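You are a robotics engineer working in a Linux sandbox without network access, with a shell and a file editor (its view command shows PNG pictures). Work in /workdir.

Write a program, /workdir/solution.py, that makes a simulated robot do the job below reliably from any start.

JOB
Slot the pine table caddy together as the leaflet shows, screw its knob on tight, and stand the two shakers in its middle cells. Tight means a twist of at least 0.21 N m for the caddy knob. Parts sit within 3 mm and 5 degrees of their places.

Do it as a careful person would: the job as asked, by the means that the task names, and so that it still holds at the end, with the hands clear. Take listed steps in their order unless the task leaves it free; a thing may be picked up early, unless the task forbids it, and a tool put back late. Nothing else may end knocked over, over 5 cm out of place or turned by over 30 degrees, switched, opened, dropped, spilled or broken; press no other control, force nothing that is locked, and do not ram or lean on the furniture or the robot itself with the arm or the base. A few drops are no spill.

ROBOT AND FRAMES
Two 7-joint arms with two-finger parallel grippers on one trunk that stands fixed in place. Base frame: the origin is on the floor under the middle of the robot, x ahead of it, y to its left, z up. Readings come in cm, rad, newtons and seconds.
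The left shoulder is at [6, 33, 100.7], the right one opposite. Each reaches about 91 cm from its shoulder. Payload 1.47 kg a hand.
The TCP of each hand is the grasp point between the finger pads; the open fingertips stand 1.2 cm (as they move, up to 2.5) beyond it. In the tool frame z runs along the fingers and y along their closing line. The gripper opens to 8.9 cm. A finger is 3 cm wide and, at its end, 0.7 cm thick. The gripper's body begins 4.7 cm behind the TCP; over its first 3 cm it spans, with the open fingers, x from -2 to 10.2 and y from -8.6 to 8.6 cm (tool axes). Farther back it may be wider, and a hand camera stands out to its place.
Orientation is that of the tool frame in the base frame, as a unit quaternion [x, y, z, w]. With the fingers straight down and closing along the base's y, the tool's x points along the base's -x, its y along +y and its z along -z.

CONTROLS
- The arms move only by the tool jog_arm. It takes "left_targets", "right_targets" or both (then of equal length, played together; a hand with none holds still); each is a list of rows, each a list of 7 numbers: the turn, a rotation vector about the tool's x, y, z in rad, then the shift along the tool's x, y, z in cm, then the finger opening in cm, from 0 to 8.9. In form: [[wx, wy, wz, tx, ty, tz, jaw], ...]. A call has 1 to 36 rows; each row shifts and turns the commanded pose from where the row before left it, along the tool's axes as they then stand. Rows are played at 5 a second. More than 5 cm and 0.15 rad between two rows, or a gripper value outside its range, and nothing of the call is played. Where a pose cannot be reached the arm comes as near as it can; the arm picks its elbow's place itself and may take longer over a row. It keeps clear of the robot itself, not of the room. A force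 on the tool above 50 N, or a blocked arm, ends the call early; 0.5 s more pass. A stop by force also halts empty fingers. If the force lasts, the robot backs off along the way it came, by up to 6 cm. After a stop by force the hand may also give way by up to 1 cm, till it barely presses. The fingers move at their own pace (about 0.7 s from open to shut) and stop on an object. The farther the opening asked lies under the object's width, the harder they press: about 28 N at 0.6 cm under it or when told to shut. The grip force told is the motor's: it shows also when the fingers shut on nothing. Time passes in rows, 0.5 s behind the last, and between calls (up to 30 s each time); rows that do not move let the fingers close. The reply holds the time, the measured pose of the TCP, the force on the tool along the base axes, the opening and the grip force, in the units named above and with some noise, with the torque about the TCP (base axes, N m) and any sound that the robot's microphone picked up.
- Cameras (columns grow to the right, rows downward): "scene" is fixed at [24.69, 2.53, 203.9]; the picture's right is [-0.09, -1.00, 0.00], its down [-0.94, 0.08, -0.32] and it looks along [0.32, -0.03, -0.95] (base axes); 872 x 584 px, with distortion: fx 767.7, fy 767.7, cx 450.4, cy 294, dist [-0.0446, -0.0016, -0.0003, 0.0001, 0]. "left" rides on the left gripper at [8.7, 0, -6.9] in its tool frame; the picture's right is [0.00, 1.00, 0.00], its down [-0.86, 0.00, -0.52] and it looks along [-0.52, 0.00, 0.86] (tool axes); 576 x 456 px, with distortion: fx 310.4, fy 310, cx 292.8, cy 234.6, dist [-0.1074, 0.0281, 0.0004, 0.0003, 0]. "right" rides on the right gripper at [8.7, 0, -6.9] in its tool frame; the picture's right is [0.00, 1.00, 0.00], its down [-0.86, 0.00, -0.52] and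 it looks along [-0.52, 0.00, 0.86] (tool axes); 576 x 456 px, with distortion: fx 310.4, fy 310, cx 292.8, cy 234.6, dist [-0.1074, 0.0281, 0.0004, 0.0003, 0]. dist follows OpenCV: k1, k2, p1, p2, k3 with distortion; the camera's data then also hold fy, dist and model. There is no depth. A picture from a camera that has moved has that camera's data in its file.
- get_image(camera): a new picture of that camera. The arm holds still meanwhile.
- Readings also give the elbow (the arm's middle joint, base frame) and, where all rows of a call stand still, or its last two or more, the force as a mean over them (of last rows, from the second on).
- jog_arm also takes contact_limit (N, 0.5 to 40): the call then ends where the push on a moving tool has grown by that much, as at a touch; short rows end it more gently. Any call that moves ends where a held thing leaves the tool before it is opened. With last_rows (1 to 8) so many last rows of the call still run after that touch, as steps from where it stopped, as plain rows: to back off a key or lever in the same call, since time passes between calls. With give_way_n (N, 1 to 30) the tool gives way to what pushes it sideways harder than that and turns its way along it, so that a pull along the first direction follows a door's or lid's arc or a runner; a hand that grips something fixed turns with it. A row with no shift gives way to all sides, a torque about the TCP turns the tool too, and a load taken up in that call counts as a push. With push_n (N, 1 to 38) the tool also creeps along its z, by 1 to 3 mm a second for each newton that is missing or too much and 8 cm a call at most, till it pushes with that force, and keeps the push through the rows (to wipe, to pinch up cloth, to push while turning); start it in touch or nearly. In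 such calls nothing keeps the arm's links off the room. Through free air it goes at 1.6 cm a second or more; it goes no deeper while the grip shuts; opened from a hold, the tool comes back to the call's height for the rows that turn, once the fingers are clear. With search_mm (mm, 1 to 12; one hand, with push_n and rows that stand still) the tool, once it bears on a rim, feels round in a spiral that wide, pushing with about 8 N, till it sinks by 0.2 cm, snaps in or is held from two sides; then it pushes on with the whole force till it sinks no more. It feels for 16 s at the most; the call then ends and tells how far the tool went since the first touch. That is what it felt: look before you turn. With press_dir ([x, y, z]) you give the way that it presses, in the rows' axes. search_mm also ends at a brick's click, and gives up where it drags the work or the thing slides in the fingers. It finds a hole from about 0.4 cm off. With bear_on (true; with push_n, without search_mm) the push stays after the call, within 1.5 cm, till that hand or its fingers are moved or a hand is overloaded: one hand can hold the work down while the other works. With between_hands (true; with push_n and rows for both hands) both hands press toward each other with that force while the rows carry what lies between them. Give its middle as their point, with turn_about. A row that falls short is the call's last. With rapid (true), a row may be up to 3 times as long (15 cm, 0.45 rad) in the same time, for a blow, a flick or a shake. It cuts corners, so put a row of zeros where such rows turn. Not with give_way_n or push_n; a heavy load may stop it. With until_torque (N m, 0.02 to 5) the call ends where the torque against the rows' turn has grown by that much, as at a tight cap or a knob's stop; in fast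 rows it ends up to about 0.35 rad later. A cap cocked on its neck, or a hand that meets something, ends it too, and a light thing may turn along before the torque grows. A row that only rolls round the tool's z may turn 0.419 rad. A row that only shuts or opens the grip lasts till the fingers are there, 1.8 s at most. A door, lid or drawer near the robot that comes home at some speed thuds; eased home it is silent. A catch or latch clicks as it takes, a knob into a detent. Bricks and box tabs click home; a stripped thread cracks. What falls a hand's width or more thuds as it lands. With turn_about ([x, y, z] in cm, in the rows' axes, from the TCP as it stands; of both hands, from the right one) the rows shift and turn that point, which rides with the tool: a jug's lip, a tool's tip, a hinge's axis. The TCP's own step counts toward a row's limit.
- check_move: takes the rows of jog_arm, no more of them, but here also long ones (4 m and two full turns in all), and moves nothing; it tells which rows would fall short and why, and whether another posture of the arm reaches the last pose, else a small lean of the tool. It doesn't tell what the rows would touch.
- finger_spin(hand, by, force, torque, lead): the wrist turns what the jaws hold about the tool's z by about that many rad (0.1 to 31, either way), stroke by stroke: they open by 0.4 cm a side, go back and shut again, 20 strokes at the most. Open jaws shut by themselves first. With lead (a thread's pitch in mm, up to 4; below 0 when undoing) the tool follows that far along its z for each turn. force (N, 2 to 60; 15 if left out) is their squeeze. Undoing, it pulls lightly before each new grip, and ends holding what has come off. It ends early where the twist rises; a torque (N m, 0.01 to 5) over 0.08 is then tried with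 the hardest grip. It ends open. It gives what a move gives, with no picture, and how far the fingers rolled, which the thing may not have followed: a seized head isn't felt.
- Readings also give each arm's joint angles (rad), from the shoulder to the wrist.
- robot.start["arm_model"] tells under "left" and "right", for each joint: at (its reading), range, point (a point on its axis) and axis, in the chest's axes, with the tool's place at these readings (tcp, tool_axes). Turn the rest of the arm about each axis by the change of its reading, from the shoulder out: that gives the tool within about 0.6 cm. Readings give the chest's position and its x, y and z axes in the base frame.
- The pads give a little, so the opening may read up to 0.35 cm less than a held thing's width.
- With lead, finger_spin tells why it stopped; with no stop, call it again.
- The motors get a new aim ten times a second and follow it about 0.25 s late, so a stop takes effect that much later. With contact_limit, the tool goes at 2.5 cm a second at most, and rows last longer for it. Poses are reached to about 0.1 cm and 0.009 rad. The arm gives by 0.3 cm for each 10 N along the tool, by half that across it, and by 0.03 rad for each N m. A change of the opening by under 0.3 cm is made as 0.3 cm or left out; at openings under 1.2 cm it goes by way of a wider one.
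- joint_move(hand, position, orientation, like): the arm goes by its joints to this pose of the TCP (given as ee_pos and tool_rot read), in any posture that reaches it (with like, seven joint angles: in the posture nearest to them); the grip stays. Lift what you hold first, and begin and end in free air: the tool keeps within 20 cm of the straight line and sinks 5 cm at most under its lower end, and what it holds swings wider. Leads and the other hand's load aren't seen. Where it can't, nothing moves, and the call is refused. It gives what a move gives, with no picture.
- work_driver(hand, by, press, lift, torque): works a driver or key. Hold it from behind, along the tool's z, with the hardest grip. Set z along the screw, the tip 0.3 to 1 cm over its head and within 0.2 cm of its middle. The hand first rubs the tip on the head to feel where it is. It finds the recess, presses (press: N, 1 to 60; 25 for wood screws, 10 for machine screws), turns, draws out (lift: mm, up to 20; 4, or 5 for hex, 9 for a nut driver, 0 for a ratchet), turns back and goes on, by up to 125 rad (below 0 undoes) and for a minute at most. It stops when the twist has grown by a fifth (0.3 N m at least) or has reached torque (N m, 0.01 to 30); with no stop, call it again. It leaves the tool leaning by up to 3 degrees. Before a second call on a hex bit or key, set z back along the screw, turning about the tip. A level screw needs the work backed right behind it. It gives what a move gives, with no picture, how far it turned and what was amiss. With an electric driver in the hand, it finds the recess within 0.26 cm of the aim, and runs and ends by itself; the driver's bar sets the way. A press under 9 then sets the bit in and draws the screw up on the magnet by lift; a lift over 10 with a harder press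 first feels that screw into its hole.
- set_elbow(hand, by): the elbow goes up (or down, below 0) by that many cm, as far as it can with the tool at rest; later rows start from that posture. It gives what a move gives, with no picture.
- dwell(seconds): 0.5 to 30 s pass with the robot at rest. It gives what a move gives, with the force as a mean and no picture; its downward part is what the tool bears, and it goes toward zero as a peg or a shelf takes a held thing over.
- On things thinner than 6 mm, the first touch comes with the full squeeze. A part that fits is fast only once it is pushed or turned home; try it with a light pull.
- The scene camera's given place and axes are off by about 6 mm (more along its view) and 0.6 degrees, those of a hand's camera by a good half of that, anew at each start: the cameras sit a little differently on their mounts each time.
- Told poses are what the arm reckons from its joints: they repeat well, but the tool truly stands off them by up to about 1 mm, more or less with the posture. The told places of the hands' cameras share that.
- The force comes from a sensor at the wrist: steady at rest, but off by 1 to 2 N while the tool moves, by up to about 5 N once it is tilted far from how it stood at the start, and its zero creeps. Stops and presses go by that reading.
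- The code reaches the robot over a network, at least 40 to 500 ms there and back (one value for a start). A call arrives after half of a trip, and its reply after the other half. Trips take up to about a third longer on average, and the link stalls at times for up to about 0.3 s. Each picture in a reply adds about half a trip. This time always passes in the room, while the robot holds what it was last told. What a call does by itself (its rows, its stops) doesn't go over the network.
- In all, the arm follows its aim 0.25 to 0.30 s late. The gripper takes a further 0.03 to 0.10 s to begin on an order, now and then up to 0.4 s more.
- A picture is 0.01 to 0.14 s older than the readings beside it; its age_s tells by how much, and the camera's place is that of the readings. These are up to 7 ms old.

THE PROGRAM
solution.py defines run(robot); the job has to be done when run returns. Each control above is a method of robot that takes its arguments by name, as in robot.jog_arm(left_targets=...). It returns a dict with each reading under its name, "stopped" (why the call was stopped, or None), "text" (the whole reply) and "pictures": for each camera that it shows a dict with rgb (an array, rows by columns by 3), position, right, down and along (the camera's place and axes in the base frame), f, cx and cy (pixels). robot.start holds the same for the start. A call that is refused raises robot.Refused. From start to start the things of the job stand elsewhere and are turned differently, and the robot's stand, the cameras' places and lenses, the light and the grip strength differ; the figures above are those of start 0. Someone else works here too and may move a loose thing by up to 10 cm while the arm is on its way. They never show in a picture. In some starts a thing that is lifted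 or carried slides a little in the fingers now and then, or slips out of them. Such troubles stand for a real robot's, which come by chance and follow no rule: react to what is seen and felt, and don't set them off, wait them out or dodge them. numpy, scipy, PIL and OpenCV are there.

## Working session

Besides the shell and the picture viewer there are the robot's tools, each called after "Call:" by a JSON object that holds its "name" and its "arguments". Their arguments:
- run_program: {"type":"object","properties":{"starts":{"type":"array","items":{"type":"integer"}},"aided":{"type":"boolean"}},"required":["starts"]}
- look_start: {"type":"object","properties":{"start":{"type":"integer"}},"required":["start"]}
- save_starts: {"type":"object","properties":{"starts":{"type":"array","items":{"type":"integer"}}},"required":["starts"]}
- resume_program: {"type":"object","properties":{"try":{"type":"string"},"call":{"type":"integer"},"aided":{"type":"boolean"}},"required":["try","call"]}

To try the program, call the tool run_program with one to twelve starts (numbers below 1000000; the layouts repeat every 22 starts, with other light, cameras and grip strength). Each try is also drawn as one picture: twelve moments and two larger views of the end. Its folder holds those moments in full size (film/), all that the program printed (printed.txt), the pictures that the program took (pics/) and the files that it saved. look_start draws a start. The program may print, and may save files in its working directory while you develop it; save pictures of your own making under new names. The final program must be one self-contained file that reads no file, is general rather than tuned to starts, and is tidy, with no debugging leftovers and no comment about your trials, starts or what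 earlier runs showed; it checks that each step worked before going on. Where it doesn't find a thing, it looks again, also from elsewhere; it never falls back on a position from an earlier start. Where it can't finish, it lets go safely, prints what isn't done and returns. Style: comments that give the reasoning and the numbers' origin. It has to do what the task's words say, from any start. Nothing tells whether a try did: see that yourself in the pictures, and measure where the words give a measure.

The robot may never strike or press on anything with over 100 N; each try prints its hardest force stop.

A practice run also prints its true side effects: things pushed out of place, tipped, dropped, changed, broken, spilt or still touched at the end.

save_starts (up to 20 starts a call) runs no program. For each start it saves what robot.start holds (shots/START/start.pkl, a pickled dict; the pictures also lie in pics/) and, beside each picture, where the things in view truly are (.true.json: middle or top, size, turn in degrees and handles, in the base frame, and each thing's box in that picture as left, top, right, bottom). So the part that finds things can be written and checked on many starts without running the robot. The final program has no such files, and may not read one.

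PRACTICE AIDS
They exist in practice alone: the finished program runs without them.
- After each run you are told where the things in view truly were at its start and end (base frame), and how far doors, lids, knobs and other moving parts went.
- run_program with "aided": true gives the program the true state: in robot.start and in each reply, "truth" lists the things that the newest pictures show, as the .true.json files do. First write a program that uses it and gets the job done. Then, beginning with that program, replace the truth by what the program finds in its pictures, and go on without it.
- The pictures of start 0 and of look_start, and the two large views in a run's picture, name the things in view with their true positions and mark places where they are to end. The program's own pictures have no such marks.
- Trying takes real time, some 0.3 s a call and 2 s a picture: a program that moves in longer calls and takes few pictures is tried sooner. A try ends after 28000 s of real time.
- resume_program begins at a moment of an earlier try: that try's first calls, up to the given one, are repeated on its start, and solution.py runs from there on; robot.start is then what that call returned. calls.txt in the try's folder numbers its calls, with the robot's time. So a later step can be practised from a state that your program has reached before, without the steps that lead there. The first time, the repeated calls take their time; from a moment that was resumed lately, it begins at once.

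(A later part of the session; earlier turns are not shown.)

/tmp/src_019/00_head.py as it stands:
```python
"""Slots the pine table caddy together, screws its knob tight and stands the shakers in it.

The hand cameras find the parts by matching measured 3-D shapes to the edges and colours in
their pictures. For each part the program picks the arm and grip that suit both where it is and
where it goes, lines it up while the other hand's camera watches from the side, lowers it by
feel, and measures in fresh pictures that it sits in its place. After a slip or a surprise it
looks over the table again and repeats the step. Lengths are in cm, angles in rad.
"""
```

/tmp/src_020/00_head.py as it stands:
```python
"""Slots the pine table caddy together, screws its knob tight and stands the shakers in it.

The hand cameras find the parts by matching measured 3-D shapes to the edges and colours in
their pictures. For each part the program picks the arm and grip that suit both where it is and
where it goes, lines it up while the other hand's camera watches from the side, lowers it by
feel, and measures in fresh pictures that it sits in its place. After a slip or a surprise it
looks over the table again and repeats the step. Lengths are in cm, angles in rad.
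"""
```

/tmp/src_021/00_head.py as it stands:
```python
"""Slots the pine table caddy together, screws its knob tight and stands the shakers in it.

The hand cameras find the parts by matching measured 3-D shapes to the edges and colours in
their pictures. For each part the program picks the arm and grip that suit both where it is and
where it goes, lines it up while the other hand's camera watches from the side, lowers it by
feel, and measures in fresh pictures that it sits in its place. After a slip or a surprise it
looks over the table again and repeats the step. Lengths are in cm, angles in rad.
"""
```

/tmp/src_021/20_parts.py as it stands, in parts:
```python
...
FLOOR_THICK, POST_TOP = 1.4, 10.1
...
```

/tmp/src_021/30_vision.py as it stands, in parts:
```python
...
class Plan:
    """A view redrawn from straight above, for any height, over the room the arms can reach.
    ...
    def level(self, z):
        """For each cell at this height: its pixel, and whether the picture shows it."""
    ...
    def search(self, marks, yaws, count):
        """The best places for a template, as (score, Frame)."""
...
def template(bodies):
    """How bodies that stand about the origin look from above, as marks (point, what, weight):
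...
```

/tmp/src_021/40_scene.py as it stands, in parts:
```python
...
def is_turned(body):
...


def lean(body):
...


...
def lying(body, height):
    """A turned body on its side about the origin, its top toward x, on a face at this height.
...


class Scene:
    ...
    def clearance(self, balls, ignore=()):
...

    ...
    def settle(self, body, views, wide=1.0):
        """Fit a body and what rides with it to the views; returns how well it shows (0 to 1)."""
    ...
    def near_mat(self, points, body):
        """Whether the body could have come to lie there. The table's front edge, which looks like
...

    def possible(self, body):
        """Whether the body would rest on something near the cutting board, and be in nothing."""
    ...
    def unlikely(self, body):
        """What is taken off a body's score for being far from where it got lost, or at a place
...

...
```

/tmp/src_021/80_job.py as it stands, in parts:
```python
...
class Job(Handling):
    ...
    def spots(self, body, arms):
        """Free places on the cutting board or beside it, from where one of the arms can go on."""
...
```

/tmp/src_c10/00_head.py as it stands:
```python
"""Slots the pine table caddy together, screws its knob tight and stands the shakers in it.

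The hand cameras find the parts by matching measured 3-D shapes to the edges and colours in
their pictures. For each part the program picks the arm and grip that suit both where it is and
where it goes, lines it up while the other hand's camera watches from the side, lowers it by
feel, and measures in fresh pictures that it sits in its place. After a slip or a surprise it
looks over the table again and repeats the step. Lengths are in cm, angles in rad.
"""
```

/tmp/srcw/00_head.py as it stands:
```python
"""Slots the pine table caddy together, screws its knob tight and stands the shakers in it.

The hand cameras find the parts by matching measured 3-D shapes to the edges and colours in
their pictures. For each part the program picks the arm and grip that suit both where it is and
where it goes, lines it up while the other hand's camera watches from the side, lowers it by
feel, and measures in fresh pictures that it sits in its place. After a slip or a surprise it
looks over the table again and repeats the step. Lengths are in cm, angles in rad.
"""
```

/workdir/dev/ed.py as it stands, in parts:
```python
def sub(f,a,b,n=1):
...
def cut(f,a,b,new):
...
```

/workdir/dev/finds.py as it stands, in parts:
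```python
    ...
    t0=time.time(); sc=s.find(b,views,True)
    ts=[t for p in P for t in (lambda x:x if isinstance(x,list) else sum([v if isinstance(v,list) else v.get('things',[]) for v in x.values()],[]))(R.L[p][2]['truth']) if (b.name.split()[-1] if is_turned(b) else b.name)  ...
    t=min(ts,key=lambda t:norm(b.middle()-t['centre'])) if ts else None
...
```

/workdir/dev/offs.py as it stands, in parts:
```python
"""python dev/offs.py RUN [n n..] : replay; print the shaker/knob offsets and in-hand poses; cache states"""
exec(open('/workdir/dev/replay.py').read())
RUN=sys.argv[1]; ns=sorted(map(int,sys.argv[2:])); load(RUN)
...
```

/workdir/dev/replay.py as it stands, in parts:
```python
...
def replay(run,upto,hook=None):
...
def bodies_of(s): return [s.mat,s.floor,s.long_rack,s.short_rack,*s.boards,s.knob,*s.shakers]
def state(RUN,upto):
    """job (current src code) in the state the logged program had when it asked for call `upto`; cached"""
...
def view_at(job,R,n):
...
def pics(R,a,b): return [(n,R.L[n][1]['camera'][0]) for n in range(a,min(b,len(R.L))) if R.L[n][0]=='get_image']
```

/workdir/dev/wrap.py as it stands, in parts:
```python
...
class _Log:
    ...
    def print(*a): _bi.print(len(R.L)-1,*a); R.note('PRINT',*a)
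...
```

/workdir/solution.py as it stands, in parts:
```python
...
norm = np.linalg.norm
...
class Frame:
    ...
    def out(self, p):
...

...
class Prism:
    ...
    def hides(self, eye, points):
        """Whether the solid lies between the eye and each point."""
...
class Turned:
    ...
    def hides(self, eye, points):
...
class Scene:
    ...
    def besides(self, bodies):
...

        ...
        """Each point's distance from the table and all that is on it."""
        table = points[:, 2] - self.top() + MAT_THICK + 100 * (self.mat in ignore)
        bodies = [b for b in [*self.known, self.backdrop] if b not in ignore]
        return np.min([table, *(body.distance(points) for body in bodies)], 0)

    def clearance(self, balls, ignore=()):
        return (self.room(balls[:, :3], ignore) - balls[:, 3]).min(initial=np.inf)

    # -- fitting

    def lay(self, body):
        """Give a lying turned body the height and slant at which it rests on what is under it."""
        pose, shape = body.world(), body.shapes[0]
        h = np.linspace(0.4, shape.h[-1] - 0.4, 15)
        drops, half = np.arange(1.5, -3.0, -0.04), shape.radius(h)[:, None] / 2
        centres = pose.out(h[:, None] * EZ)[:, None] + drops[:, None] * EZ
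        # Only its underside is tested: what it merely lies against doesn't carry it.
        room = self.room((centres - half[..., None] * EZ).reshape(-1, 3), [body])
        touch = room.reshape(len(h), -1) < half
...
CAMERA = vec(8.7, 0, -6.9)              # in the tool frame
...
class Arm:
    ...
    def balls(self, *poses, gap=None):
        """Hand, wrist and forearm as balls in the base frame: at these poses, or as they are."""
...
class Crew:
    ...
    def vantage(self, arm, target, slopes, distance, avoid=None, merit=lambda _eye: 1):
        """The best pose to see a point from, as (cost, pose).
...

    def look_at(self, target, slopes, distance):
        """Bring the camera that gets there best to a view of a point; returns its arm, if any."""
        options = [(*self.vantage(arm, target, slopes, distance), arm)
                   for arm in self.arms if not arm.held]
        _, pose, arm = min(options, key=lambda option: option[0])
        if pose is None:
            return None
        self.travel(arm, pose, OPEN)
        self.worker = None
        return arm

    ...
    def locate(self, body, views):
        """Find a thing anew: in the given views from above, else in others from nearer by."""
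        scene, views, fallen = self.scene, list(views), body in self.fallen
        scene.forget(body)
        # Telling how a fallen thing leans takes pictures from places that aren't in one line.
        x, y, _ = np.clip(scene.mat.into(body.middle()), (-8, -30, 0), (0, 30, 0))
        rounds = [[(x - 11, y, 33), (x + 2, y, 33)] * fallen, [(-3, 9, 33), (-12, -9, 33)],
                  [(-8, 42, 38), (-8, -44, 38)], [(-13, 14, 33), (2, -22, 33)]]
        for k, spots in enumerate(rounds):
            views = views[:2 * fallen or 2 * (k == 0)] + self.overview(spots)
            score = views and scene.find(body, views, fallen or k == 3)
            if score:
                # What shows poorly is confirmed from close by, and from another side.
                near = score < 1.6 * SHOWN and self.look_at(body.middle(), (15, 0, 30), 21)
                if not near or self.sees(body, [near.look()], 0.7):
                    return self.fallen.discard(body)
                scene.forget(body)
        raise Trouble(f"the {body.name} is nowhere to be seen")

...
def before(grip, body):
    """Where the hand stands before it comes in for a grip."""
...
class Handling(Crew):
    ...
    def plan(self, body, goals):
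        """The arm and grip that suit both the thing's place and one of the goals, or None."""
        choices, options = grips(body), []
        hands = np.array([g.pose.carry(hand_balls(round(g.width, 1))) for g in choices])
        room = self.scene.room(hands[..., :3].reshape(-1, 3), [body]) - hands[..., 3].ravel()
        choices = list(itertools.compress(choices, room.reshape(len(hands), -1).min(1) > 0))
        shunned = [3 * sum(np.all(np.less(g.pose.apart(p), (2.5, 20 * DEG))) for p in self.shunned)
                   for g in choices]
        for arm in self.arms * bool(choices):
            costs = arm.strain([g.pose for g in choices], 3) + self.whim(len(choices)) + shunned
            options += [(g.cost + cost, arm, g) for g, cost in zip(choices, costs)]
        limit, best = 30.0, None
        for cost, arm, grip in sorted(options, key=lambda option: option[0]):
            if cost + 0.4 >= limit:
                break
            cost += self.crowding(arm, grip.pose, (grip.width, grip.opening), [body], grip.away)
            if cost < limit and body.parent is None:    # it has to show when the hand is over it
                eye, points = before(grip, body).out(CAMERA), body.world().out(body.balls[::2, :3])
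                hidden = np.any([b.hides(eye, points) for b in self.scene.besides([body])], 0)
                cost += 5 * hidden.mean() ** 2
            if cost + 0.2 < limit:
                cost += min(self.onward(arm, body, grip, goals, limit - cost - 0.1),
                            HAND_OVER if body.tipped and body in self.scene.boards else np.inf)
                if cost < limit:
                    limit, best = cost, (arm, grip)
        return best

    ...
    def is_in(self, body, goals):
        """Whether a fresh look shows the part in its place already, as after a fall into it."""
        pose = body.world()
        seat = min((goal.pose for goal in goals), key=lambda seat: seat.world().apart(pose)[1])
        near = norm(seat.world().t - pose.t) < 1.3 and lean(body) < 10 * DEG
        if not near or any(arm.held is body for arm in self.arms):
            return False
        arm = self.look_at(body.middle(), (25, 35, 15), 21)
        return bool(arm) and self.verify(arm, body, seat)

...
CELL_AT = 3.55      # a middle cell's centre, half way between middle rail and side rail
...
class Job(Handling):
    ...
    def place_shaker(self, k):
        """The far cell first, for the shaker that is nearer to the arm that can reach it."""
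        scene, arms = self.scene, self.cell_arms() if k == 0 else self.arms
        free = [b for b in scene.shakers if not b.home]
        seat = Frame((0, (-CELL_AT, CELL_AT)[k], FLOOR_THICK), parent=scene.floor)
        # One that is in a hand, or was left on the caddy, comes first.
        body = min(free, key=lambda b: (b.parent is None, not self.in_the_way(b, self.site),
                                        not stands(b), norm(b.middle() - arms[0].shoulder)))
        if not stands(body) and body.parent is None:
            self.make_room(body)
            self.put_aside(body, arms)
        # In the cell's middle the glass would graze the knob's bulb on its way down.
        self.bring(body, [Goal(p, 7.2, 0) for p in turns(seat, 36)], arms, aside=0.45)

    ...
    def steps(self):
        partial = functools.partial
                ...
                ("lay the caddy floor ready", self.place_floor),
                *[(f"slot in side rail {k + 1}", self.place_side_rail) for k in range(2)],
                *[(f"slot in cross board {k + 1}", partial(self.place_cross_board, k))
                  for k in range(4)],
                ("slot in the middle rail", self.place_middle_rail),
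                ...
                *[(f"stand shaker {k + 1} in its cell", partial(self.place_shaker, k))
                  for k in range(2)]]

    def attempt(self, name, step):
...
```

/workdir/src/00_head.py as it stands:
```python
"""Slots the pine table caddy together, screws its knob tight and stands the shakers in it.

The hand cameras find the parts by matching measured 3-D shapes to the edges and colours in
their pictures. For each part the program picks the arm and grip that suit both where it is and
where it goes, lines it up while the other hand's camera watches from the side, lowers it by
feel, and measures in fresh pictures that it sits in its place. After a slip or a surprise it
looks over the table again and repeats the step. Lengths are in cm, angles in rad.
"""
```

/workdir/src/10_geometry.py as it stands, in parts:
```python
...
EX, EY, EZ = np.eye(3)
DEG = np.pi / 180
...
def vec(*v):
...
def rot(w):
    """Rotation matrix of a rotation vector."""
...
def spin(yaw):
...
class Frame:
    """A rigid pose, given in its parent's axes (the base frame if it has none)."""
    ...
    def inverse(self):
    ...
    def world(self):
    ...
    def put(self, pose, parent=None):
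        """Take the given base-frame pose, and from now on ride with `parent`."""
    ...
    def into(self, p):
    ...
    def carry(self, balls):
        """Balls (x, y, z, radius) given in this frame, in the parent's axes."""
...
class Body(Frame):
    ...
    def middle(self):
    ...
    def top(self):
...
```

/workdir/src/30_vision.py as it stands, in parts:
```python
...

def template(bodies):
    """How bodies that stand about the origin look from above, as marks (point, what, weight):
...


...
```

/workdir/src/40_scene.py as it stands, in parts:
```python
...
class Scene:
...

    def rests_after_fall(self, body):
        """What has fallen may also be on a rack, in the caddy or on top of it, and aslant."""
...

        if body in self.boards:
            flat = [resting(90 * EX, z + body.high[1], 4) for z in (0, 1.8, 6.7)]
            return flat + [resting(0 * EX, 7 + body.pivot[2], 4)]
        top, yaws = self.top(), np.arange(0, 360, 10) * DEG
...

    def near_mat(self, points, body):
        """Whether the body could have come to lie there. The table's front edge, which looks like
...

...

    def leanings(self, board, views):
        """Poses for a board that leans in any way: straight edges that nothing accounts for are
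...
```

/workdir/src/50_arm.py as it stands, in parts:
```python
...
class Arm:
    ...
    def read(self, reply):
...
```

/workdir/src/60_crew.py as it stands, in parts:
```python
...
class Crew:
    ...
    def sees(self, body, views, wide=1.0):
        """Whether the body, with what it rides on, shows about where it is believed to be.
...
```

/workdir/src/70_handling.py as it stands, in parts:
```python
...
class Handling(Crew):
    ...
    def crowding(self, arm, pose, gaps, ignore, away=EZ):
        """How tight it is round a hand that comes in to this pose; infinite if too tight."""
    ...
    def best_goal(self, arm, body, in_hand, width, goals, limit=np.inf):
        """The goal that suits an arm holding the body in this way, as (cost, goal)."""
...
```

View /tmp/a.png

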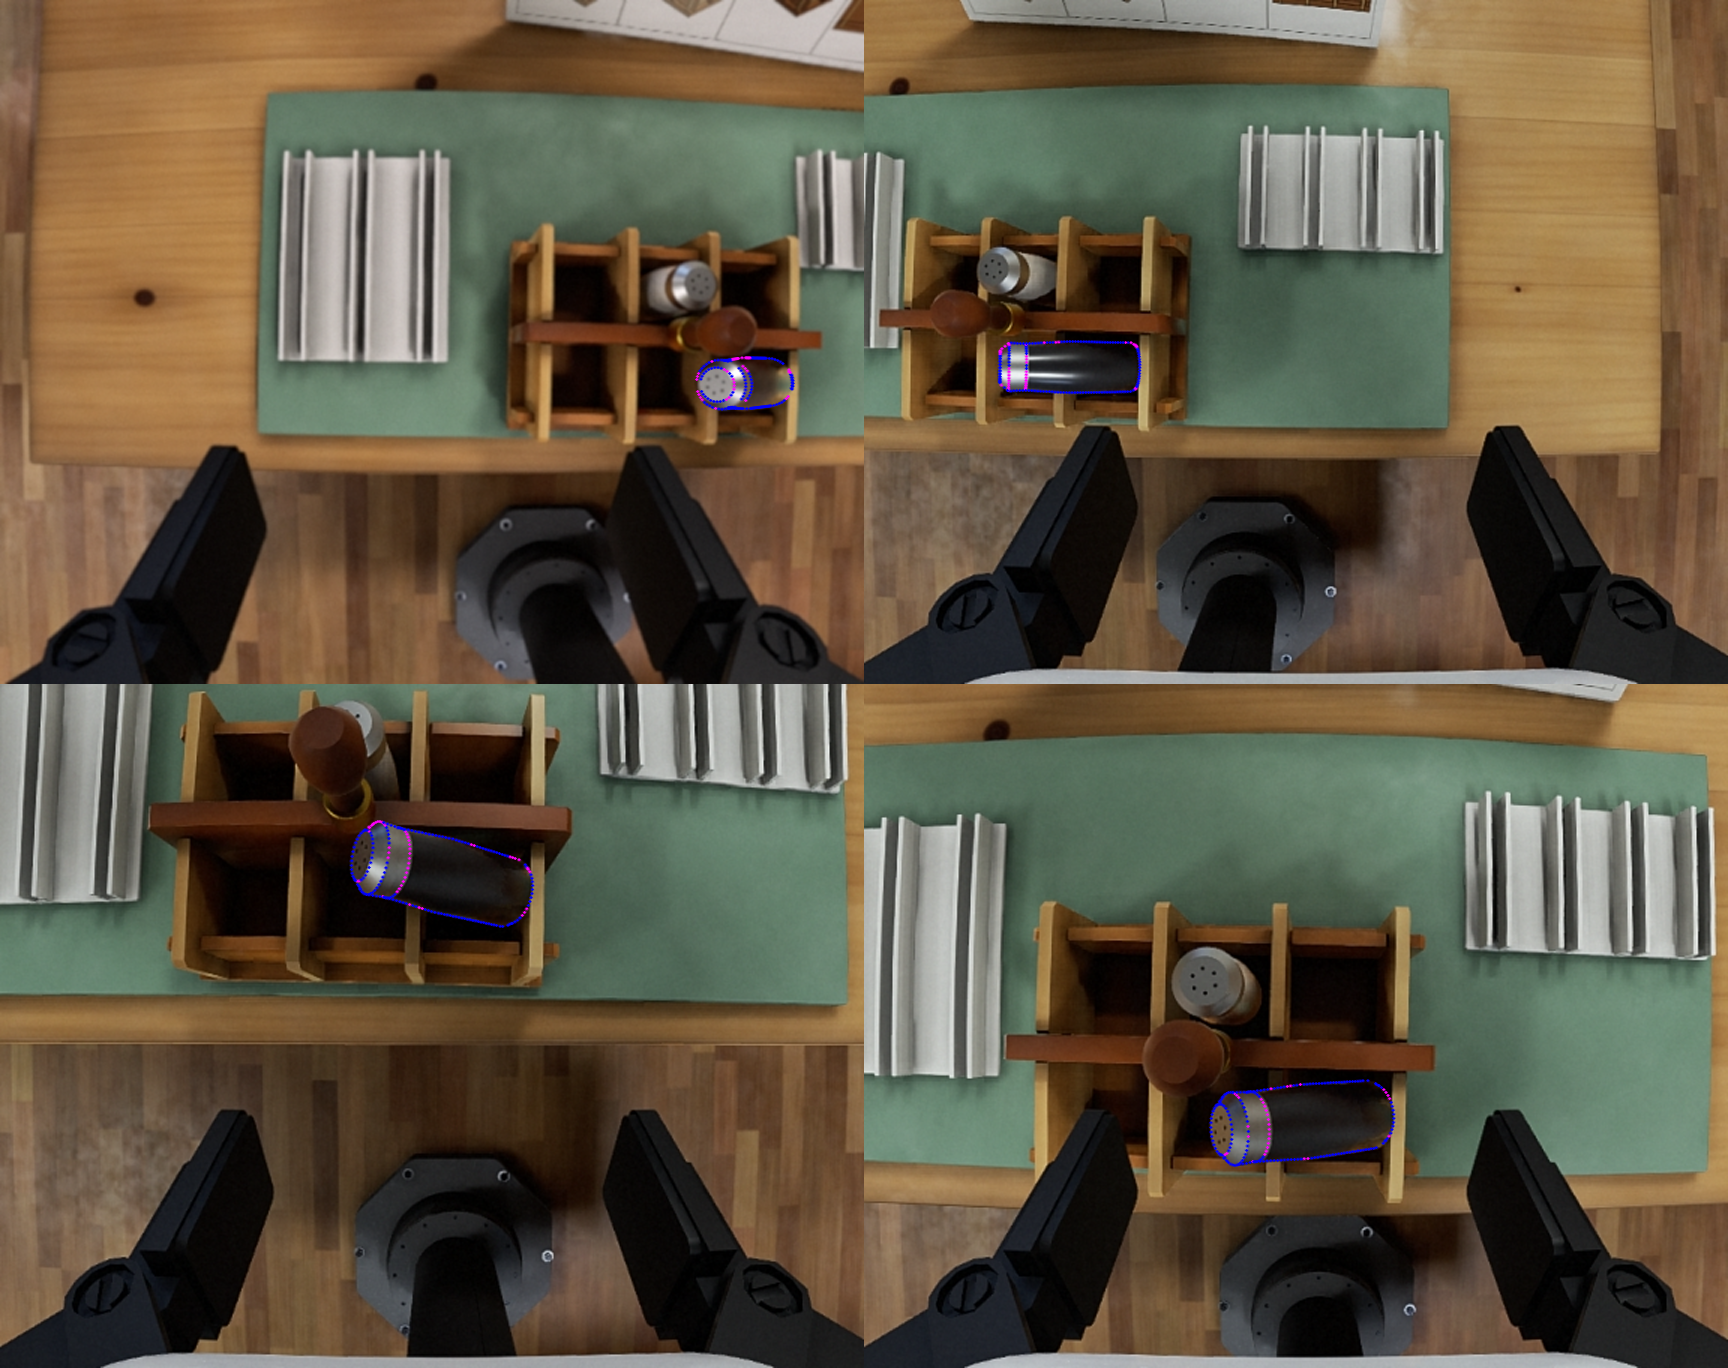

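```bash
cd /workdir; cat dev/ed.py; cat > /tmp/l3.py <<'E'
exec(open('/workdir/src/00_head.py').read()); exec(open('/workdir/dev/replay.py').read())
def test(RUN,n):
  job,R=state(RUN,n+1); s=job.scene
  class Blend(Plan):
    def __init__(self, views, known):
        self.plans, self.maps = [Plan(view, known) for view in views], {}
    def mean(self, layer, z, *name):
        if (z, *name) not in self.maps:
            total = sum(layer(plan, z, *name).astype(np.uint16) for plan in self.plans)
            count = sum(plan.level(z)[1] for plan in self.plans)
            self.maps[z, *name] = (total // np.maximum(count, 2).astype(np.uint16)).astype(np.uint8)
            for plan in self.plans:
                plan.levels, plan.maps = {}, {}
        return self.maps[z, *name]
    def colour(self, z, name): return self.mean(Plan.colour, z, name)
    def edges(self, z): return self.mean(Plan.edges, z)
  P=pics(R,n,n+30)
  views=[view_at(job,R,p) for p,_ in P[:4]]
  b=[x for x in bodies_of(s) if x not in s.known][0]; s.missed[b]=[b.middle()]
  print(RUN,n,b.name,b.middle())
  if not is_turned(b): return
  for x in (s.floor,s.long_rack,s.short_rack): job.sees(x,views[:2])
  t0=time.process_time()
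  B=Blend(views,s.known); hits=[]
  for tilt in range(0,181,20):
    for z in (2,3.5,5,6.5,8,9.5):
      Rm=rot(EY*tilt*DEG); rest=Frame(EZ*(s.top()+z)-Rm@b.pivot,Rm); b.put(rest); T=template([b])
      for sc,pl in B.search(T,np.arange(0,360,15)*DEG,3):
        b.put(pl@rest); 
        if s.near_mat(b.middle(),b): hits.append((sc-s.unlikely(b),tilt,z,b.world()))
  print('cpu',time.process_time()-t0)
  hits.sort(key=lambda h:-h[0]); b.tipped=True
  for sc,tilt,z,pose in hits[:6]:
    b.put(pose); m=b.middle(); x=s.settle(b,views,1.2)
    print('  %.2f'%sc,tilt,z,m,'->',b.middle(),'%.0f %.2f'%(lean(b)/DEG,x),s.possible(b))
for a in sys.argv[1:]:
  r,n=a.split(':'); test(r,int(n))
E
python /tmp/l3.py 021_start90:464 018_start47:378 018_start47:247 018_start48:248 018_start50:253 018_start51:255 018_start51:387 018_start57:305 018_start57:543 018_start62:206 018_start62:357 017_start25:228 2>&1 | tail -100
```

```text
def sub(f,a,b,n=1):
    s=open(f).read(); assert s.count(a)>=1,('missing',f,a); assert n!=1 or s.count(a)==1,('many',f,a,s.count(a)); open(f,'w').write(s.replace(a,b))
def cut(f,a,b,new):
    s=open(f).read(); assert s.count(a)==1,('cut',f,a,s.count(a)); i=s.index(a); j=s.index(b,i+1) if b else len(s); open(f,'w').write(s[:i]+new+s[j:])
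G,P,V,S,A,C,H,J=['/workdir/src/'+x for x in ('10_geometry.py','20_parts.py','30_vision.py','40_scene.py','50_arm.py','60_crew.py','70_handling.py','80_job.py')]; M='/workdir/dev/mock.py'
021_start90 464 shaker [57.85  3.56 91.  ]
cpu 22.140467803
  0.59 40 8 [58.8   4.   82.66] -> [58.82  3.18 83.19] 44 0.40 True
  0.59 80 5 [72.4  27.2  79.66] -> [71.39 26.58 80.42] 77 0.31 False
  0.58 60 8 [58.8   2.8  82.66] -> [58.79  3.31 83.39] 56 0.66 True
  0.57 40 6.5 [58.8   3.6  81.16] -> [58.74  3.01 82.58] 45 0.37 True
  0.57 100 8 [66.   27.2  82.66] -> [65.24 27.14 81.32] 92 0.31 False
  0.57 80 5 [65.6  27.2  79.66] -> [65.35 27.28 80.07] 86 0.35 False
018_start47 378 shaker [61.96 16.3  93.48]
cpu 28.086618881000003
  0.72 100 2 [63.6  23.2  76.78] -> [64.55 23.25 74.87] 85 0.18 False
  0.69 80 2 [64.   23.2  76.78] -> [64.52 23.05 77.35] 78 0.43 False
  0.67 120 2 [64.   23.2  76.78] -> [63.64 22.35 77.35] 108 0.37 False
  0.67 100 3.5 [64.   22.8  78.28] -> [64.41 23.04 76.86] 87 0.44 True
  0.66 100 5 [63.6  22.8  79.78] -> [64.33 23.03 76.91] 90 0.45 True
  0.66 120 3.5 [70.8  16.8  78.28] -> [70.85 16.77 77.96] 112 0.65 True
018_start47 247 knob [59.19 -7.94 90.15]
cpu 21.434562461
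  0.66 0 3.5 [ 58.8  -10.8   78.28] -> [ 58.7  -10.98  78.45] 0 0.68 True
  0.64 20 3.5 [ 58.   -10.8   78.28] -> [ 57.98 -10.86  78.49] 20 0.45 True
  0.57 160 8 [ 58.   -10.8   82.78] -> [ 58.07 -10.77  82.49] 160 0.22 False
  0.57 0 2 [ 58.8  -11.2   76.78] -> [ 58.7  -10.98  78.42] 0 0.68 True
  0.56 160 6.5 [ 59.6  -10.8   81.28] -> [ 59.26 -10.64  82.58] 162 0.21 False
  0.53 20 2 [ 58.   -10.8   76.78] -> [ 57.98 -10.86  78.49] 20 0.45 True
Traceback (most recent call last):
  File "/tmp/l3.py", line 37, in <module>
    r,n=a.split(':'); test(r,int(n))
                      ~~~~^^^^^^^^^^
  File "/tmp/l3.py", line 19, in test
    b=[x for x in bodies_of(s) if x not in s.known][0]; s.missed[b]=[b.middle()]
      ~~~~~~~~~~~~~~~~~~~~~~~~~~~~~~~~~~~~~~~~~~~~~^^^
IndexError: list index out of range
```

```bash
cd /workdir; cp -r src /tmp/src_022; cat > /tmp/e.py <<'E'
exec(open('/workdir/dev/ed.py').read())
sub(V,'''def template(bodies):''','''class Blend(Plan):
    """The plans of several views laid over each other. Only what truly is at a height shows at
    the same place in all of them."""

    def __init__(self, views, known):
        self.plans, self.maps = [Plan(view, known) for view in views], {}

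    def mean(self, layer, *key):
        if key not in self.maps:
            total = sum(layer(plan, *key).astype(np.float32) for plan in self.plans)
            count = sum(plan.level(key[0])[1].astype(np.float32) for plan in self.plans)
            self.maps[key] = (total / np.maximum(count, 2)).astype(np.uint8)
            for plan in self.plans:     # their own maps would only fill the memory
                plan.levels, plan.maps = {}, {}
        return self.maps[key]

    def colour(self, z, name):
        return self.mean(Plan.colour, z, name)

    def edges(self, z):
        return self.mean(Plan.edges, z)


def template(bodies):''')
cut(S,'''    def rests_after_fall(self, body):''','''    def near_mat(''','''    def aslant(self, body, turn, z):
        """A pose about the origin, turned so (degrees), with its middle z over the cutting board."""
        R = rot(turn * DEG)
        return Frame(EZ * (self.top() + z) - R @ body.pivot, R)

    def rests_after_fall(self, body):
        """What has fallen may also be on a rack, in the caddy or on top of it, and aslant."""
        def resting(turn, z, step):
            return self.aslant(body, turn, z), np.arange(0, 360, step) * DEG, True

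        if body in self.boards:
            flat = [resting(90 * EX, z + body.high[1], 4) for z in (0, 1.8, 6.7)]
            return flat + [resting(0 * EX, 7 + body.pivot[2], 4)]
        top, yaws = self.top(), np.arange(0, 360, 10) * DEG
        return ([(Frame(EZ * (top + FLOOR_THICK)), [0.0], False), resting(180 * EY, 4.5, 360)]
                + [(lying(body, top + z), yaws, False) for z in (1.3, 7)]
                + [resting(tilt * EY, z, 10) for tilt in (30, 60, 120, 150) for z in (4, 7)])

''')
sub(S,'''        if body in self.boards:
            yield from self.leanings(body, views)
''','''            yield from (self.leanings if body in self.boards else self.slants)(body, views)
''')
sub(S,'''    def leanings(self, board, views):''','''    def slants(self, body, views):
        """Poses for a turned thing at any slant and height, which it takes all views to tell."""
        blend, hits = Blend(views, self.known), []
        for tilt, z in itertools.product(range(0, 181, 20), np.arange(2, 10, 1.5)):
            rest = self.aslant(body, tilt * EY, z)
            body.put(rest)
            for score, place in blend.search(template([body]), np.arange(0, 360, 15) * DEG, 4):
                body.put(place @ rest)
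                room = self.clearance(body.carry(body.balls), [self.backdrop])
                if self.near_mat(body.middle(), body) and abs(room) < 1.3:
                    hits.append((score - self.unlikely(body), body.world()))
        return [(pose, True) for _, pose in sorted(hits, key=lambda hit: -hit[0])[:10]]

    def leanings(self, board, views):''')
sub('/workdir/dev/finds.py',"(R.L[p][2]['truth'])","(R.L[p][2].get('truth') or [])")
sub('/workdir/dev/finds.py',"    b=[x for x in bodies_of(s) if x not in s.known][0];","    if all(x in s.known for x in bodies_of(s)): print(a,'none lost'); continue\n    b=[x for x in bodies_of(s) if x not in s.known][0];")
sub('/workdir/dev/finds.py',"exec(open('/workdir/dev/replay.py').read())","exec(open('/workdir/src/00_head.py').read()); exec(open('/workdir/dev/replay.py').read())")
E
python /tmp/e.py; ls /tmp/st_* | sed 's/.*st_//; s/.pkl//' | tr '\n' ' '; grep -H "slipped" runs/02[01]*/printed.txt | grep -v board | grep -v rail
```

```text
017_start25_107 017_start25_229 017_start36_71 017_start36_72 017_start39_46 018_start44_67 018_start45_97 018_start47_193 018_start47_248 018_start47_379 018_start47_381 018_start48_161 018_start48_249 018_start48_294 018_start50_254 018_start50_88 018_start51_162 018_start51_256 018_start51_388 018_start52_142 018_start52_149 018_start57_306 018_start57_544 018_start57_87 018_start62_207 018_start62_358 019_start67_327 019_start69_127 020_start83_142 020_start89_406 021_start101_416 021_start101_452 021_start90_114 021_start90_117 021_start90_120 021_start90_123 021_start90_465 021_start94_400 021_start97_283 runs/020_start78/printed.txt:372 stand shaker 2 in its cell: the shaker slipped out of the fingers
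runs/020_start79/printed.txt:61 lay the caddy floor ready: the caddy floor slipped out of the fingers
runs/020_start86/printed.txt:237 put the knob on the post: the knob slipped out of the fingers
runs/020_start87/printed.txt:237 put the knob on the post: the knob slipped out of the fingers
runs/020_start88/printed.txt:221 put the knob on the post: the knob slipped out of the fingers
runs/020_start89/printed.txt:304 put the knob on the post: the knob slipped out of the fingers
runs/021_start100/printed.txt:216 put the knob on the post: the knob slipped out of the fingers
runs/021_start100/printed.txt:234 put the knob on the post: the knob slipped out of the fingers
runs/021_start90/printed.txt:464 stand shaker 2 in its cell: the shaker slipped out of the fingers
runs/021_start91/printed.txt:364 stand shaker 2 in its cell: the shaker slipped out of the fingers
runs/021_start92/printed.txt:267 put the knob on the post: the knob slipped out of the fingers
runs/021_start94/printed.txt:244 put the knob on the post: the knob slipped out of the fingers
runs/021_start96/printed.txt:252 put the knob on the post: the knob slipped out of the fingers
runs/021_start97/printed.txt:253 put the knob on the post: the knob slipped out of the fingers
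runs/021_start99/printed.txt:209 put the knob on the post: the knob slipped out of the fingers
```

```bash
cd /workdir
(python dev/finds.py 021_start90:464 017_start25:228 017_start39:45 018_start47:378 018_start47:247 018_start50:253 2>&1 | tail -20) & (python dev/finds.py 018_start51:255 018_start51:387 018_start57:305 018_start57:543 018_start62:206 018_start62:357 2>&1 | tail -20); wait
```

```text
018_start51:255 knob lost [63. -2. 91.] rank 0.64 at [68.53 -7.2  76.08] lean 85 true ([68.4, -7.2, 76.1], 86) cpu 4
018_start51:387 shaker lost [ 57. -14.  82.] rank 0.50 at [ 56.76 -14.51  79.5 ] lean 0 true ([56.7, -14.5, 79.5], 0) cpu 46
018_start57:305 cross board lost [67.  4. 86.] rank 0.75 at [68.82  2.37 81.11] lean 91 true ([68.8, 2.4, 81.1], 90) cpu 8
018_start57:543 shaker lost [71. 47. 90.] rank 0.78 at [76.39 52.48 75.39] lean 92 true ([76.3, 52.5, 75.4], 92) cpu 3
018_start62:206 knob lost [ 62. -27.  98.] rank 0.72 at [ 57.71 -25.08  76.35] lean 87 true ([57.8, -25.1, 76.1], 86) cpu 3
018_start62:357 knob lost [63.  8. 89.] rank 0.34 at [58.63 15.81 80.24] lean 164 true ([59.0, 16.5, 79.7], 180) cpu 38
021_start90:464 shaker lost [58.  4. 91.] rank 0.53 at [58.79  3.31 83.39] lean 56 true None cpu 45
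017_start25:228 none lost
017_start39:45 none lost
018_start47:378 shaker lost [62. 16. 93.] rank 0.64 at [70.86 16.77 77.96] lean 112 true ([70.9, 16.7, 77.8], 111) cpu 18
018_start47:247 knob lost [59. -8. 90.] rank 0.67 at [ 58.7  -11.    78.45] lean 0 true ([58.7, -11.0, 78.3], 0) cpu 3
018_start50:253 knob lost [60. 43. 91.] rank 0.18 at [57.1   9.05 79.5 ] lean 37 true ([48.4, 89.4, 1.4], 86) cpu 40
```

```bash
cd /workdir; cat > /tmp/l4.py <<'E'
exec(open('/workdir/src/00_head.py').read()); exec(open('/workdir/dev/replay.py').read())
RUN='021_start90'
job,R=state(RUN,465); s=job.scene
P=pics(R,464,500)
views=[view_at(job,R,p) for p,_ in P[:4]]
b=[x for x in bodies_of(s) if x not in s.known][0]; s.missed[b]=[b.middle()]
for x in (s.floor,s.long_rack,s.short_rack): job.sees(x,views[:2])
Rm=spin(90*DEG)@rot(EY*55*DEG); b.put(Frame(vec(58.8,3.3,83.4)-Rm@b.pivot,Rm)); b.tipped=True; s.known.append(b)
s.settle(b,views,1.2)
job.site.put(s.floor.world(),s.floor)
t0=time.time(); goals=job.spots(b,job.arms); c=job.plan(b,goals); print(time.time()-t0)
if c:
    arm,g=c; print(arm.side,g.pose.t,g.pose.R,g.point,g.width,g.opening,g.cost, b.world().into(g.point))
    print('crowd',job.crowding(arm,g.pose,(g.width,g.opening),[b],g.away))
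    cost,goal=job.best_goal(arm,b,g.pose.inverse()@b.world(),g.width,goals); print(cost,goal.pose.t)
else: print('none')
E
python /tmp/l4.py
```

```text
4.690480470657349
right [58.82  4.28 85.4 ] [[ 0.02  1.    0.  ]
 [ 1.   -0.02  0.  ]
 [ 0.    0.   -1.  ]] [58.82  4.28 84.1 ] 3.902608695652174 6.202608695652174 0.25 [-0.  0.  6.]
crowd 1.6566015359576198
3.0277081198313085 [ 61.89 -11.78  74.66]
```

```bash
cd /workdir; cat > /tmp/e.py <<'E'
exec(open('/workdir/dev/ed.py').read())
sub(S,'''    # -- fitting

''','''    def hidden(self, body, eye):
        """The share of a body that other things hide from a place."""
        points = body.world().out(body.balls[::2, :3])
        return np.any([other.hides(eye, points) for other in self.besides([body])], 0).mean()

    # -- fitting

''')
cut(C,'''    def look_at(self, target, slopes, distance):''','''        _, pose, arm = min(options''','''    def look_at(self, body, slopes):
        """Bring the camera that gets there best to a close view; returns its arm, if any."""
        def merit(eye):
            return 1 - 0.5 * self.scene.hidden(body, eye)

        options = [(*self.vantage(arm, body.middle(), slopes, 21, merit=merit), arm)
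                   for arm in self.arms if not arm.held]
''')
sub(C,"self.look_at(body.middle(), (15, 0, 30), 21)","self.look_at(body, (15, 0, 30))")
sub(H,"self.look_at(body.middle(), (25, 35, 15), 21)","self.look_at(body, (25, 35, 15))")
cut(H,'''                eye, points = before(grip, body).out(CAMERA)''','''            if cost + 0.2 < limit:''','''                cost += 5 * self.scene.hidden(body, before(grip, body).out(CAMERA)) ** 2
''')
cut(J,'''        free = [b for b in scene.shakers if not b.home]''','''        body = min(free''','''        seat = Frame((0, (-CELL_AT, CELL_AT)[k], FLOOR_THICK), parent=scene.floor)
        free = [b for b in scene.shakers if not b.home or norm(b.home.t - seat.t) < 1]
        # One that is in a hand, in this cell already or left on the caddy comes first.
''')
sub(J,'''                  for k in range(2)]]
''','''                  for k in range(2)],
                ("see that shaker 1 has stayed in place", partial(self.place_shaker, 0))]
''')
E
python /tmp/e.py; cat dev/batch.sh dev/build.sh; dev/build.sh; python dev/lint.py solution.py | head; awk 'length>100' src/*.py
```

```text
#!/bin/bash
# dev/batch.sh TAG "starts" opts...   -> /tmp/mock/TAG_N.txt
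t=$1; s=$2; shift 2; mkdir -p /tmp/mock; cd /workdir
echo $s | tr ' ' '\n' | xargs -P 2 -I{} sh -c "timeout 900 python dev/mock.py {} $* > /tmp/mock/${t}_{}.txt 2>&1"
for n in $s; do grep -v -E ' OK t|^   (seated|set down|travel|touch|joint_move)' /tmp/mock/${t}_$n.txt | cut -c1-200 | head -14; done
#!/bin/bash
cd /workdir; cat src/*.py > solution.py; [ "$1" = final ] || cat dev/wrap.py >> solution.py; [ "$1" = inject ] && cat dev/inject.py >> solution.py; python -m py_compile solution.py && wc -l solution.py
3074 solution.py
unused run print
unused edges _eye
unused vantage _eye
unused pack s
once __getattr__
once __matmul__
once _time
        """A pose about the origin, turned so (degrees), with its middle z over the cutting board."""
```

```bash
cd /workdir; timeout 560 dev/batch.sh m1 "0 1 2 3 4 5" ; tail -n 4 /tmp/mock/m1_*.txt | cut -c1-220
```

```text
0 END torque 0.31 t 632 jm 11 in caddy 10 [array([0.01, 3.56, 1.4 ]), array([-0.01, -3.56,  1.4 ])]
1 END torque 0.31 t 637 jm 8 in caddy 10 [array([ 0.01, -3.58,  1.4 ]), array([-0.01,  3.54,  1.4 ])]
2 END torque 0.31 t 656 jm 10 in caddy 10 [array([ 0.  , -3.57,  1.4 ]), array([-0.01,  3.55,  1.4 ])]
3 END torque 0.32 t 619 jm 11 in caddy 10 [array([0.  , 3.55, 1.4 ]), array([-0.  , -3.56,  1.4 ])]
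4 END torque 0.31 t 642 jm 8 in caddy 10 [array([-0.01,  3.58,  1.4 ]), array([ 0.  , -3.55,  1.4 ])]
5 END torque 0.31 t 641 jm 9 in caddy 10 [array([ 0.  , -3.56,  1.4 ]), array([-0.01,  3.55,  1.4 ])]
==> /tmp/mock/m1_0.txt <==
   seated pepper shaker lateral 0.01 high -0.03 lean 0.0
0 stand shaker 2 in its cell OK t 616 calls 331 pics 90 cpu 90 
0 see that shaker 1 has stayed in place OK t 625 calls 337 pics 92 cpu 91 
0 END torque 0.31 t 632 jm 11 in caddy 10 [array([0.01, 3.56, 1.4 ]), array([-0.01, -3.56,  1.4 ])]

==> /tmp/mock/m1_1.txt <==
   seated pepper shaker lateral 0.01 high -0.03 lean 0.1
1 stand shaker 2 in its cell OK t 627 calls 344 pics 93 cpu 106 
1 see that shaker 1 has stayed in place OK t 634 calls 348 pics 95 cpu 108 
1 END torque 0.31 t 637 jm 8 in caddy 10 [array([ 0.01, -3.58,  1.4 ]), array([-0.01,  3.54,  1.4 ])]

==> /tmp/mock/m1_2.txt <==
   seated pepper shaker lateral 0.01 high -0.04 lean 0.1
2 stand shaker 2 in its cell OK t 646 calls 350 pics 93 cpu 99 
2 see that shaker 1 has stayed in place OK t 653 calls 354 pics 95 cpu 100 
2 END torque 0.31 t 656 jm 10 in caddy 10 [array([ 0.  , -3.57,  1.4 ]), array([-0.01,  3.55,  1.4 ])]

==> /tmp/mock/m1_3.txt <==
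   seated pepper shaker lateral 0.01 high -0.02 lean 0.1
3 stand shaker 2 in its cell OK t 609 calls 326 pics 90 cpu 97 
3 see that shaker 1 has stayed in place OK t 615 calls 330 pics 92 cpu 98 
3 END torque 0.32 t 619 jm 11 in caddy 10 [array([0.  , 3.55, 1.4 ]), array([-0.  , -3.56,  1.4 ])]

==> /tmp/mock/m1_4.txt <==
   seated pepper shaker lateral 0.00 high -0.03 lean 0.0
4 stand shaker 2 in its cell OK t 632 calls 344 pics 93 cpu 112 
4 see that shaker 1 has stayed in place OK t 639 calls 348 pics 95 cpu 114 
4 END torque 0.31 t 642 jm 8 in caddy 10 [array([-0.01,  3.58,  1.4 ]), array([ 0.  , -3.55,  1.4 ])]

==> /tmp/mock/m1_5.txt <==
   seated salt shaker lateral 0.01 high -0.01 lean 0.1
5 stand shaker 2 in its cell OK t 630 calls 344 pics 93 cpu 101 
5 see that shaker 1 has stayed in place OK t 633 calls 347 pics 95 cpu 103 
5 END torque 0.31 t 641 jm 9 in caddy 10 [array([ 0.  , -3.56,  1.4 ]), array([-0.01,  3.55,  1.4 ])]
```

```bash
cd /workdir; cat > /tmp/e.py <<'E'
exec(open('/workdir/dev/ed.py').read())
sub(S,'"""A pose about the origin, turned so (degrees), with its middle z over the cutting board."""','"""A pose about the origin, turned so (degrees), its middle z over the cutting board."""')
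E
python /tmp/e.py; timeout 575 dev/batch.sh m2 "6 7 8 9 10 11" slide=all
```

```text
   SLIDE knob
   SLIDE caddy floor
   SLIDE side rail
   SLIDE side rail
   SLIDE cross board
   SLIDE cross board
   SLIDE cross board
   SLIDE cross board
   SLIDE middle rail
   SLIDE knob
   SLIDE salt shaker
   SLIDE pepper shaker
6 END torque 0.31 t 621 jm 8 in caddy 10 [array([-0.  ,  3.57,  1.4 ]), array([-0.  , -3.56,  1.4 ])]
   SLIDE caddy floor
   SLIDE side rail
   SLIDE side rail
   SLIDE cross board
   SLIDE cross board
   SLIDE cross board
   SLIDE cross board
   SLIDE middle rail
   SLIDE pepper shaker
   SLIDE knob
   SLIDE salt shaker
   SLIDE pepper shaker
7 END torque 0.31 t 648 jm 10 in caddy 10 [array([-0.  ,  3.55,  1.4 ]), array([-0.01, -3.54,  1.4 ])]
   SLIDE knob
   SLIDE caddy floor
   SLIDE side rail
   SLIDE side rail
   SLIDE cross board
   SLIDE cross board
   SLIDE cross board
   SLIDE cross board
   SLIDE middle rail
   SLIDE knob
   SLIDE salt shaker
   SLIDE pepper shaker
8 END torque 0.32 t 598 jm 7 in caddy 10 [array([0.01, 3.54, 1.4 ]), array([ 0.  , -3.57,  1.4 ])]
   SLIDE salt shaker
   SLIDE knob
   SLIDE caddy floor
   SLIDE side rail
   SLIDE side rail
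   SLIDE cross board
   SLIDE cross board
   SLIDE cross board
   SLIDE cross board
   SLIDE middle rail
   SLIDE knob
   SLIDE pepper shaker
   SLIDE salt shaker
9 END torque 0.31 t 640 jm 9 in caddy 10 [array([-0.01, -3.59,  1.4 ]), array([-0.02,  3.54,  1.4 ])]
   SLIDE salt shaker
   SLIDE knob
   SLIDE caddy floor
   SLIDE side rail
   SLIDE side rail
   SLIDE cross board
   SLIDE cross board
   SLIDE cross board
   SLIDE cross board
   SLIDE middle rail
   SLIDE knob
   SLIDE salt shaker
   SLIDE pepper shaker
10 END torque 0.32 t 628 jm 9 in caddy 10 [array([-0.01,  3.55,  1.4 ]), array([-0.01, -3.55,  1.4 ])]
   SLIDE caddy floor
   SLIDE side rail
   SLIDE side rail
   SLIDE cross board
   SLIDE cross board
   SLIDE cross board
   SLIDE cross board
   SLIDE middle rail
   SLIDE knob
   SLIDE salt shaker
   SLIDE pepper shaker
11 END torque 0.31 t 603 jm 11 in caddy 10 [array([ 0.01, -3.56,  1.4 ]), array([-0.01,  3.56,  1.4 ])]
```

```bash
cd /workdir; cat dev/inject.py dev/wrap.py; sed -n 1,30p dev/drops.py
```

```text
# ---- DEV: injected drops
_play=Arm.play; _hold=Arm.hold; _INJ={'steps':None,'k':0,'left':None}
_att0=Job.attempt
def _attempt(self,name,step):
    if _INJ['steps'] is None:
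        rob=self.arms[0].robot; rng=_INJ['rng']=np.random.default_rng(int(np.asarray(rob.start['pictures']['scene']['rgb']).sum()))
        _INJ['steps']=[int(rng.integers(2,9))]*(rng.random()<PB)+[9]*(rng.random()<PK)+[int(rng.integers(11,13))]*(rng.random()<PS); print('INJECT',_INJ['steps'])
    _INJ['k']=[n for n,_ in self.steps()].index(name); return _att0(self,name,step)
Job.attempt=_attempt
def _hold2(self,body,point):
    _hold(self,body,point)
    if _INJ['k'] in _INJ['steps']: _INJ['steps'].remove(_INJ['k']); _INJ['left']=int(_INJ['rng'].integers(8,24))
Arm.hold=_hold2
def _play2(self,rows,**o):
    if self.held and _INJ['left'] is not None and not o:
        if len(rows)<=_INJ['left']: _INJ['left']-=len(rows)
        else:
            n=_INJ['left']; _INJ['left']=None
            R=[[*map(float,r),0.0 if i<n else min(self.gap+1.2,8.9)] for i,r in enumerate([*rows,np.zeros(6)][:n+2])]
            self.robot.jog_arm(**{self.side+'_targets':R}); self.robot.dwell(seconds=0.5)
            return self.call('jog_arm',**{self.side+'_targets':[[0.0]*7]*4})
    return _play(self,rows,**o)
Arm.play=_play2
PB,PK,PS=0.7,0.5,0.3


# ---- DEV LOGGING
import pickle as _pk, traceback as _tb, time as _time, builtins as _bi
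CAP=1300
class _Log:
    def __init__(s, robot):
        s.r=robot; s.start=robot.start; s.Refused=robot.Refused; s.L=[('start',{},s.pack(robot.start))]; s.f=open('trace.txt','w'); s.t=0
    def pack(s,d):
        d=dict(d); d['pictures']={k:dict(p,rgb=cv2.imencode('.png',np.asarray(p['rgb']))[1]) for k,p in (d.get('pictures') or {}).items()}; return d
    def note(s,*a): _bi.print(len(s.L)-1,'t%.0f'%s.t,*a,file=s.f,flush=True)
    def __getattr__(s,name):
        def call(**k):
            if s.t>CAP: raise SystemError('CAP')
            who='>'.join(f.name for f in _tb.extract_stack()[:-1] if f.name not in ('run','_run','attempt','call','play','<module>','<listcomp>') and 'solution' in f.filename)
            try: r=getattr(s.r,name)(**k)
            except s.Refused as e:
                s.L.append((name,k,str(e))); s.note(name,'REFUSED',e); raise
            s.L.append((name,k,s.pack(r if name=='get_image' else dict(r,pictures=None)))); s.t=r.get('time',s.t)
            h=k.get('hand') or k.get('camera') or ('left' if 'left_targets' in k else 'right')
            if name=='get_image': s.note('pic',h[0],who); return r
            f=lambda v:' '.join('%.2f'%x for x in v)
            s.note(name[:3],h[0],who,{a:b for a,b in k.items() if a in('contact_limit','until_torque','push_n')} or '','p',f(r[h+'_ee_pos']),'g',r[h+'_finger_gap'],'F',f(r[h+'_wrist_force']),'Tz',r[h+'_torque'][2],'q',f(r[h+'_joint angles']),'STOP '+r['stopped'][:50] if r['stopped'] else '',*[l for l in r['text'].split('\n') if 'sound' in l.lower() or 'heard' in l.lower()])
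            return r
        return call
_run=run
def run(robot):
    global print
    R=_Log(robot)
    def print(*a): _bi.print(len(R.L)-1,*a); R.note('PRINT',*a)
    att=Job.attempt
    def attempt(self,name,step):
        ok=att(self,name,step); R.note('==',name,ok); return ok
    Job.attempt=attempt
    try: _run(R)
    except Exception: _bi.print(_tb.format_exc()[-1500:])
    finally:
        _pk.dump(R.L,open('log.pkl','wb')); _bi.print('time',R.t,'calls',len(R.L))
"""python dev/drops.py START steps=2,3 seeds=0,1,2 [v=1] [pics=1] [pdb=file]: forks the mock at each step and drops that step's part"""
import sys,io,traceback
exec(compile(open('/workdir/dev/mock.py').read().replace("if __name__=='__main__': main()",""),'mock','exec'),globals())
n=int(sys.argv[1]); loud={k:OPT.pop(k) for k in ('v','pics','loud') if k in OPT}; M=Mock(n); job=Job(M); want=[int(x.split(':')[0]) for x in OPT.get('cases',OPT.get('steps','2,3,4,5,6,7,8,9,11,12')).split(',')]
def child(k,seed,name,step):
    OPT.update(loud); OPT['slip']='all'; M.rng=np.random.default_rng(1000*n+100*k+seed); t0=M.t; c0=time.time(); buf=io.StringIO(); ho=[0]
    f=Job.hand_over
    def hand_over(s,*a): ho[0]+=1; return f(s,*a)
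    Job.hand_over=hand_over
    if OPT.get('hook'): globals().update(seed=seed); exec(open(OPT["hook"]).read(),globals())
    if loud.get('v'):
        tr=job.travel
        def travel(arm,goal,jaw=None): print('   travel',M.calls,arm.side,goal.t,'z',goal.R[:,2],arm.held and arm.held.name); tr(arm,goal,jaw)
        job.travel=travel
    with contextlib.redirect_stdout(sys.stdout if loud else buf):
        try: ok=job.attempt(name,step)
        except Exception: print(traceback.format_exc()[-400:]); ok=False
    L=[l.strip().replace(name+': ','') for l in buf.getvalue().split('\n') if l.strip() and not any(w in l for w in ('SLIP','slipped','seated','set down'))]
    print(f'{n} s{k} r{seed}','ok' if ok else 'FAIL','ho%d t%.0f cpu%.0f'%(ho[0],M.t-t0,time.time()-c0),' | '.join(dict.fromkeys(L)).replace('fell to mat ','').replace('axes up ','')[:330],flush=True)
for k,(name,step) in enumerate(job.steps()[:max(want)+1]):
    if k in want:
        for seed in ([int(c.split(':')[1]) for c in OPT['cases'].split(',') if int(c.split(':')[0])==k] if 'cases' in OPT else map(int,OPT.get('seeds','0,1').split(','))):
            sys.stdout.flush()
            if os.fork()==0: child(k,seed,name,step); os._exit(0)
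            os.wait()
    if k<max(want):
        with contextlib.redirect_stdout(io.StringIO()): ok=job.attempt(name,step)
        if not ok: print(n,'parent failed',name); break
```

```bash
cd /workdir; (timeout 540 python dev/drops.py 12 cases=2:0,5:1,9:0,11:0,12:1 2>&1 | tail) & (timeout 540 python dev/drops.py 15 cases=3:0,8:1,9:1,11:1,12:0 2>&1 | tail); wait
```

```text
12 s2 r0 ok ho1 t96 cpu35 [-0.09 14.98  1.6 ] [-0.07 -0.98  0.2 ]
12 s5 r1 ok ho0 t78 cpu36 [-7.17  3.31  6.21] [-0.13  0.17  0.98]
12 s9 r0 FAIL ho0 t46 cpu78 [-11.8   -8.01   5.1 ] [0.36 0.32 0.88] | there is no way to put the knob aside
12 s11 r0 ok ho0 t98 cpu53 [-3.53 -0.96  6.2 ] [ 0. -0.  1.]
12 s12 r1 ok ho0 t107 cpu35 [ -3.25 -16.61   2.56] [-0.94  0.31  0.14] | !! call 332 HIT pepper shaker in side rail -0.20
15 s3 r0 ok ho1 t94 cpu39 [-5.32 15.96  1.85] [-0.06  0.95 -0.29]
15 s8 r1 ok ho1 t97 cpu41 [-4.42 17.75  2.43] [-0.07  0.96 -0.27]
15 s9 r1 ok ho0 t172 cpu78 [-3.06  5.19  7.82] [-0.81 -0.53 -0.26] | !! call 249 HIT left hand in middle rail -0.26 | !! call 254 HIT left hand in middle rail -0.51 | !! call 258 HIT left hand in middle rail -0.11 | !! call 261 HIT left hand in middle rail -0.53 | !! call 266 HIT left hand in middle rail -0.13 | !! call 269 HIT left hand in middle rail -0
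15 s11 r1 ok ho0 t109 cpu31 [ -7.12 -21.05   4.8 ] [ 0. -0.  1.] | [ -7.6  -27.26   4.8 ] [0. 0. 1.]
15 s12 r0 FAIL ho0 t144 cpu213 [-11.81  -7.26   8.84] [-0.49 -0.77  0.42] | there is no way to put the shaker aside
```

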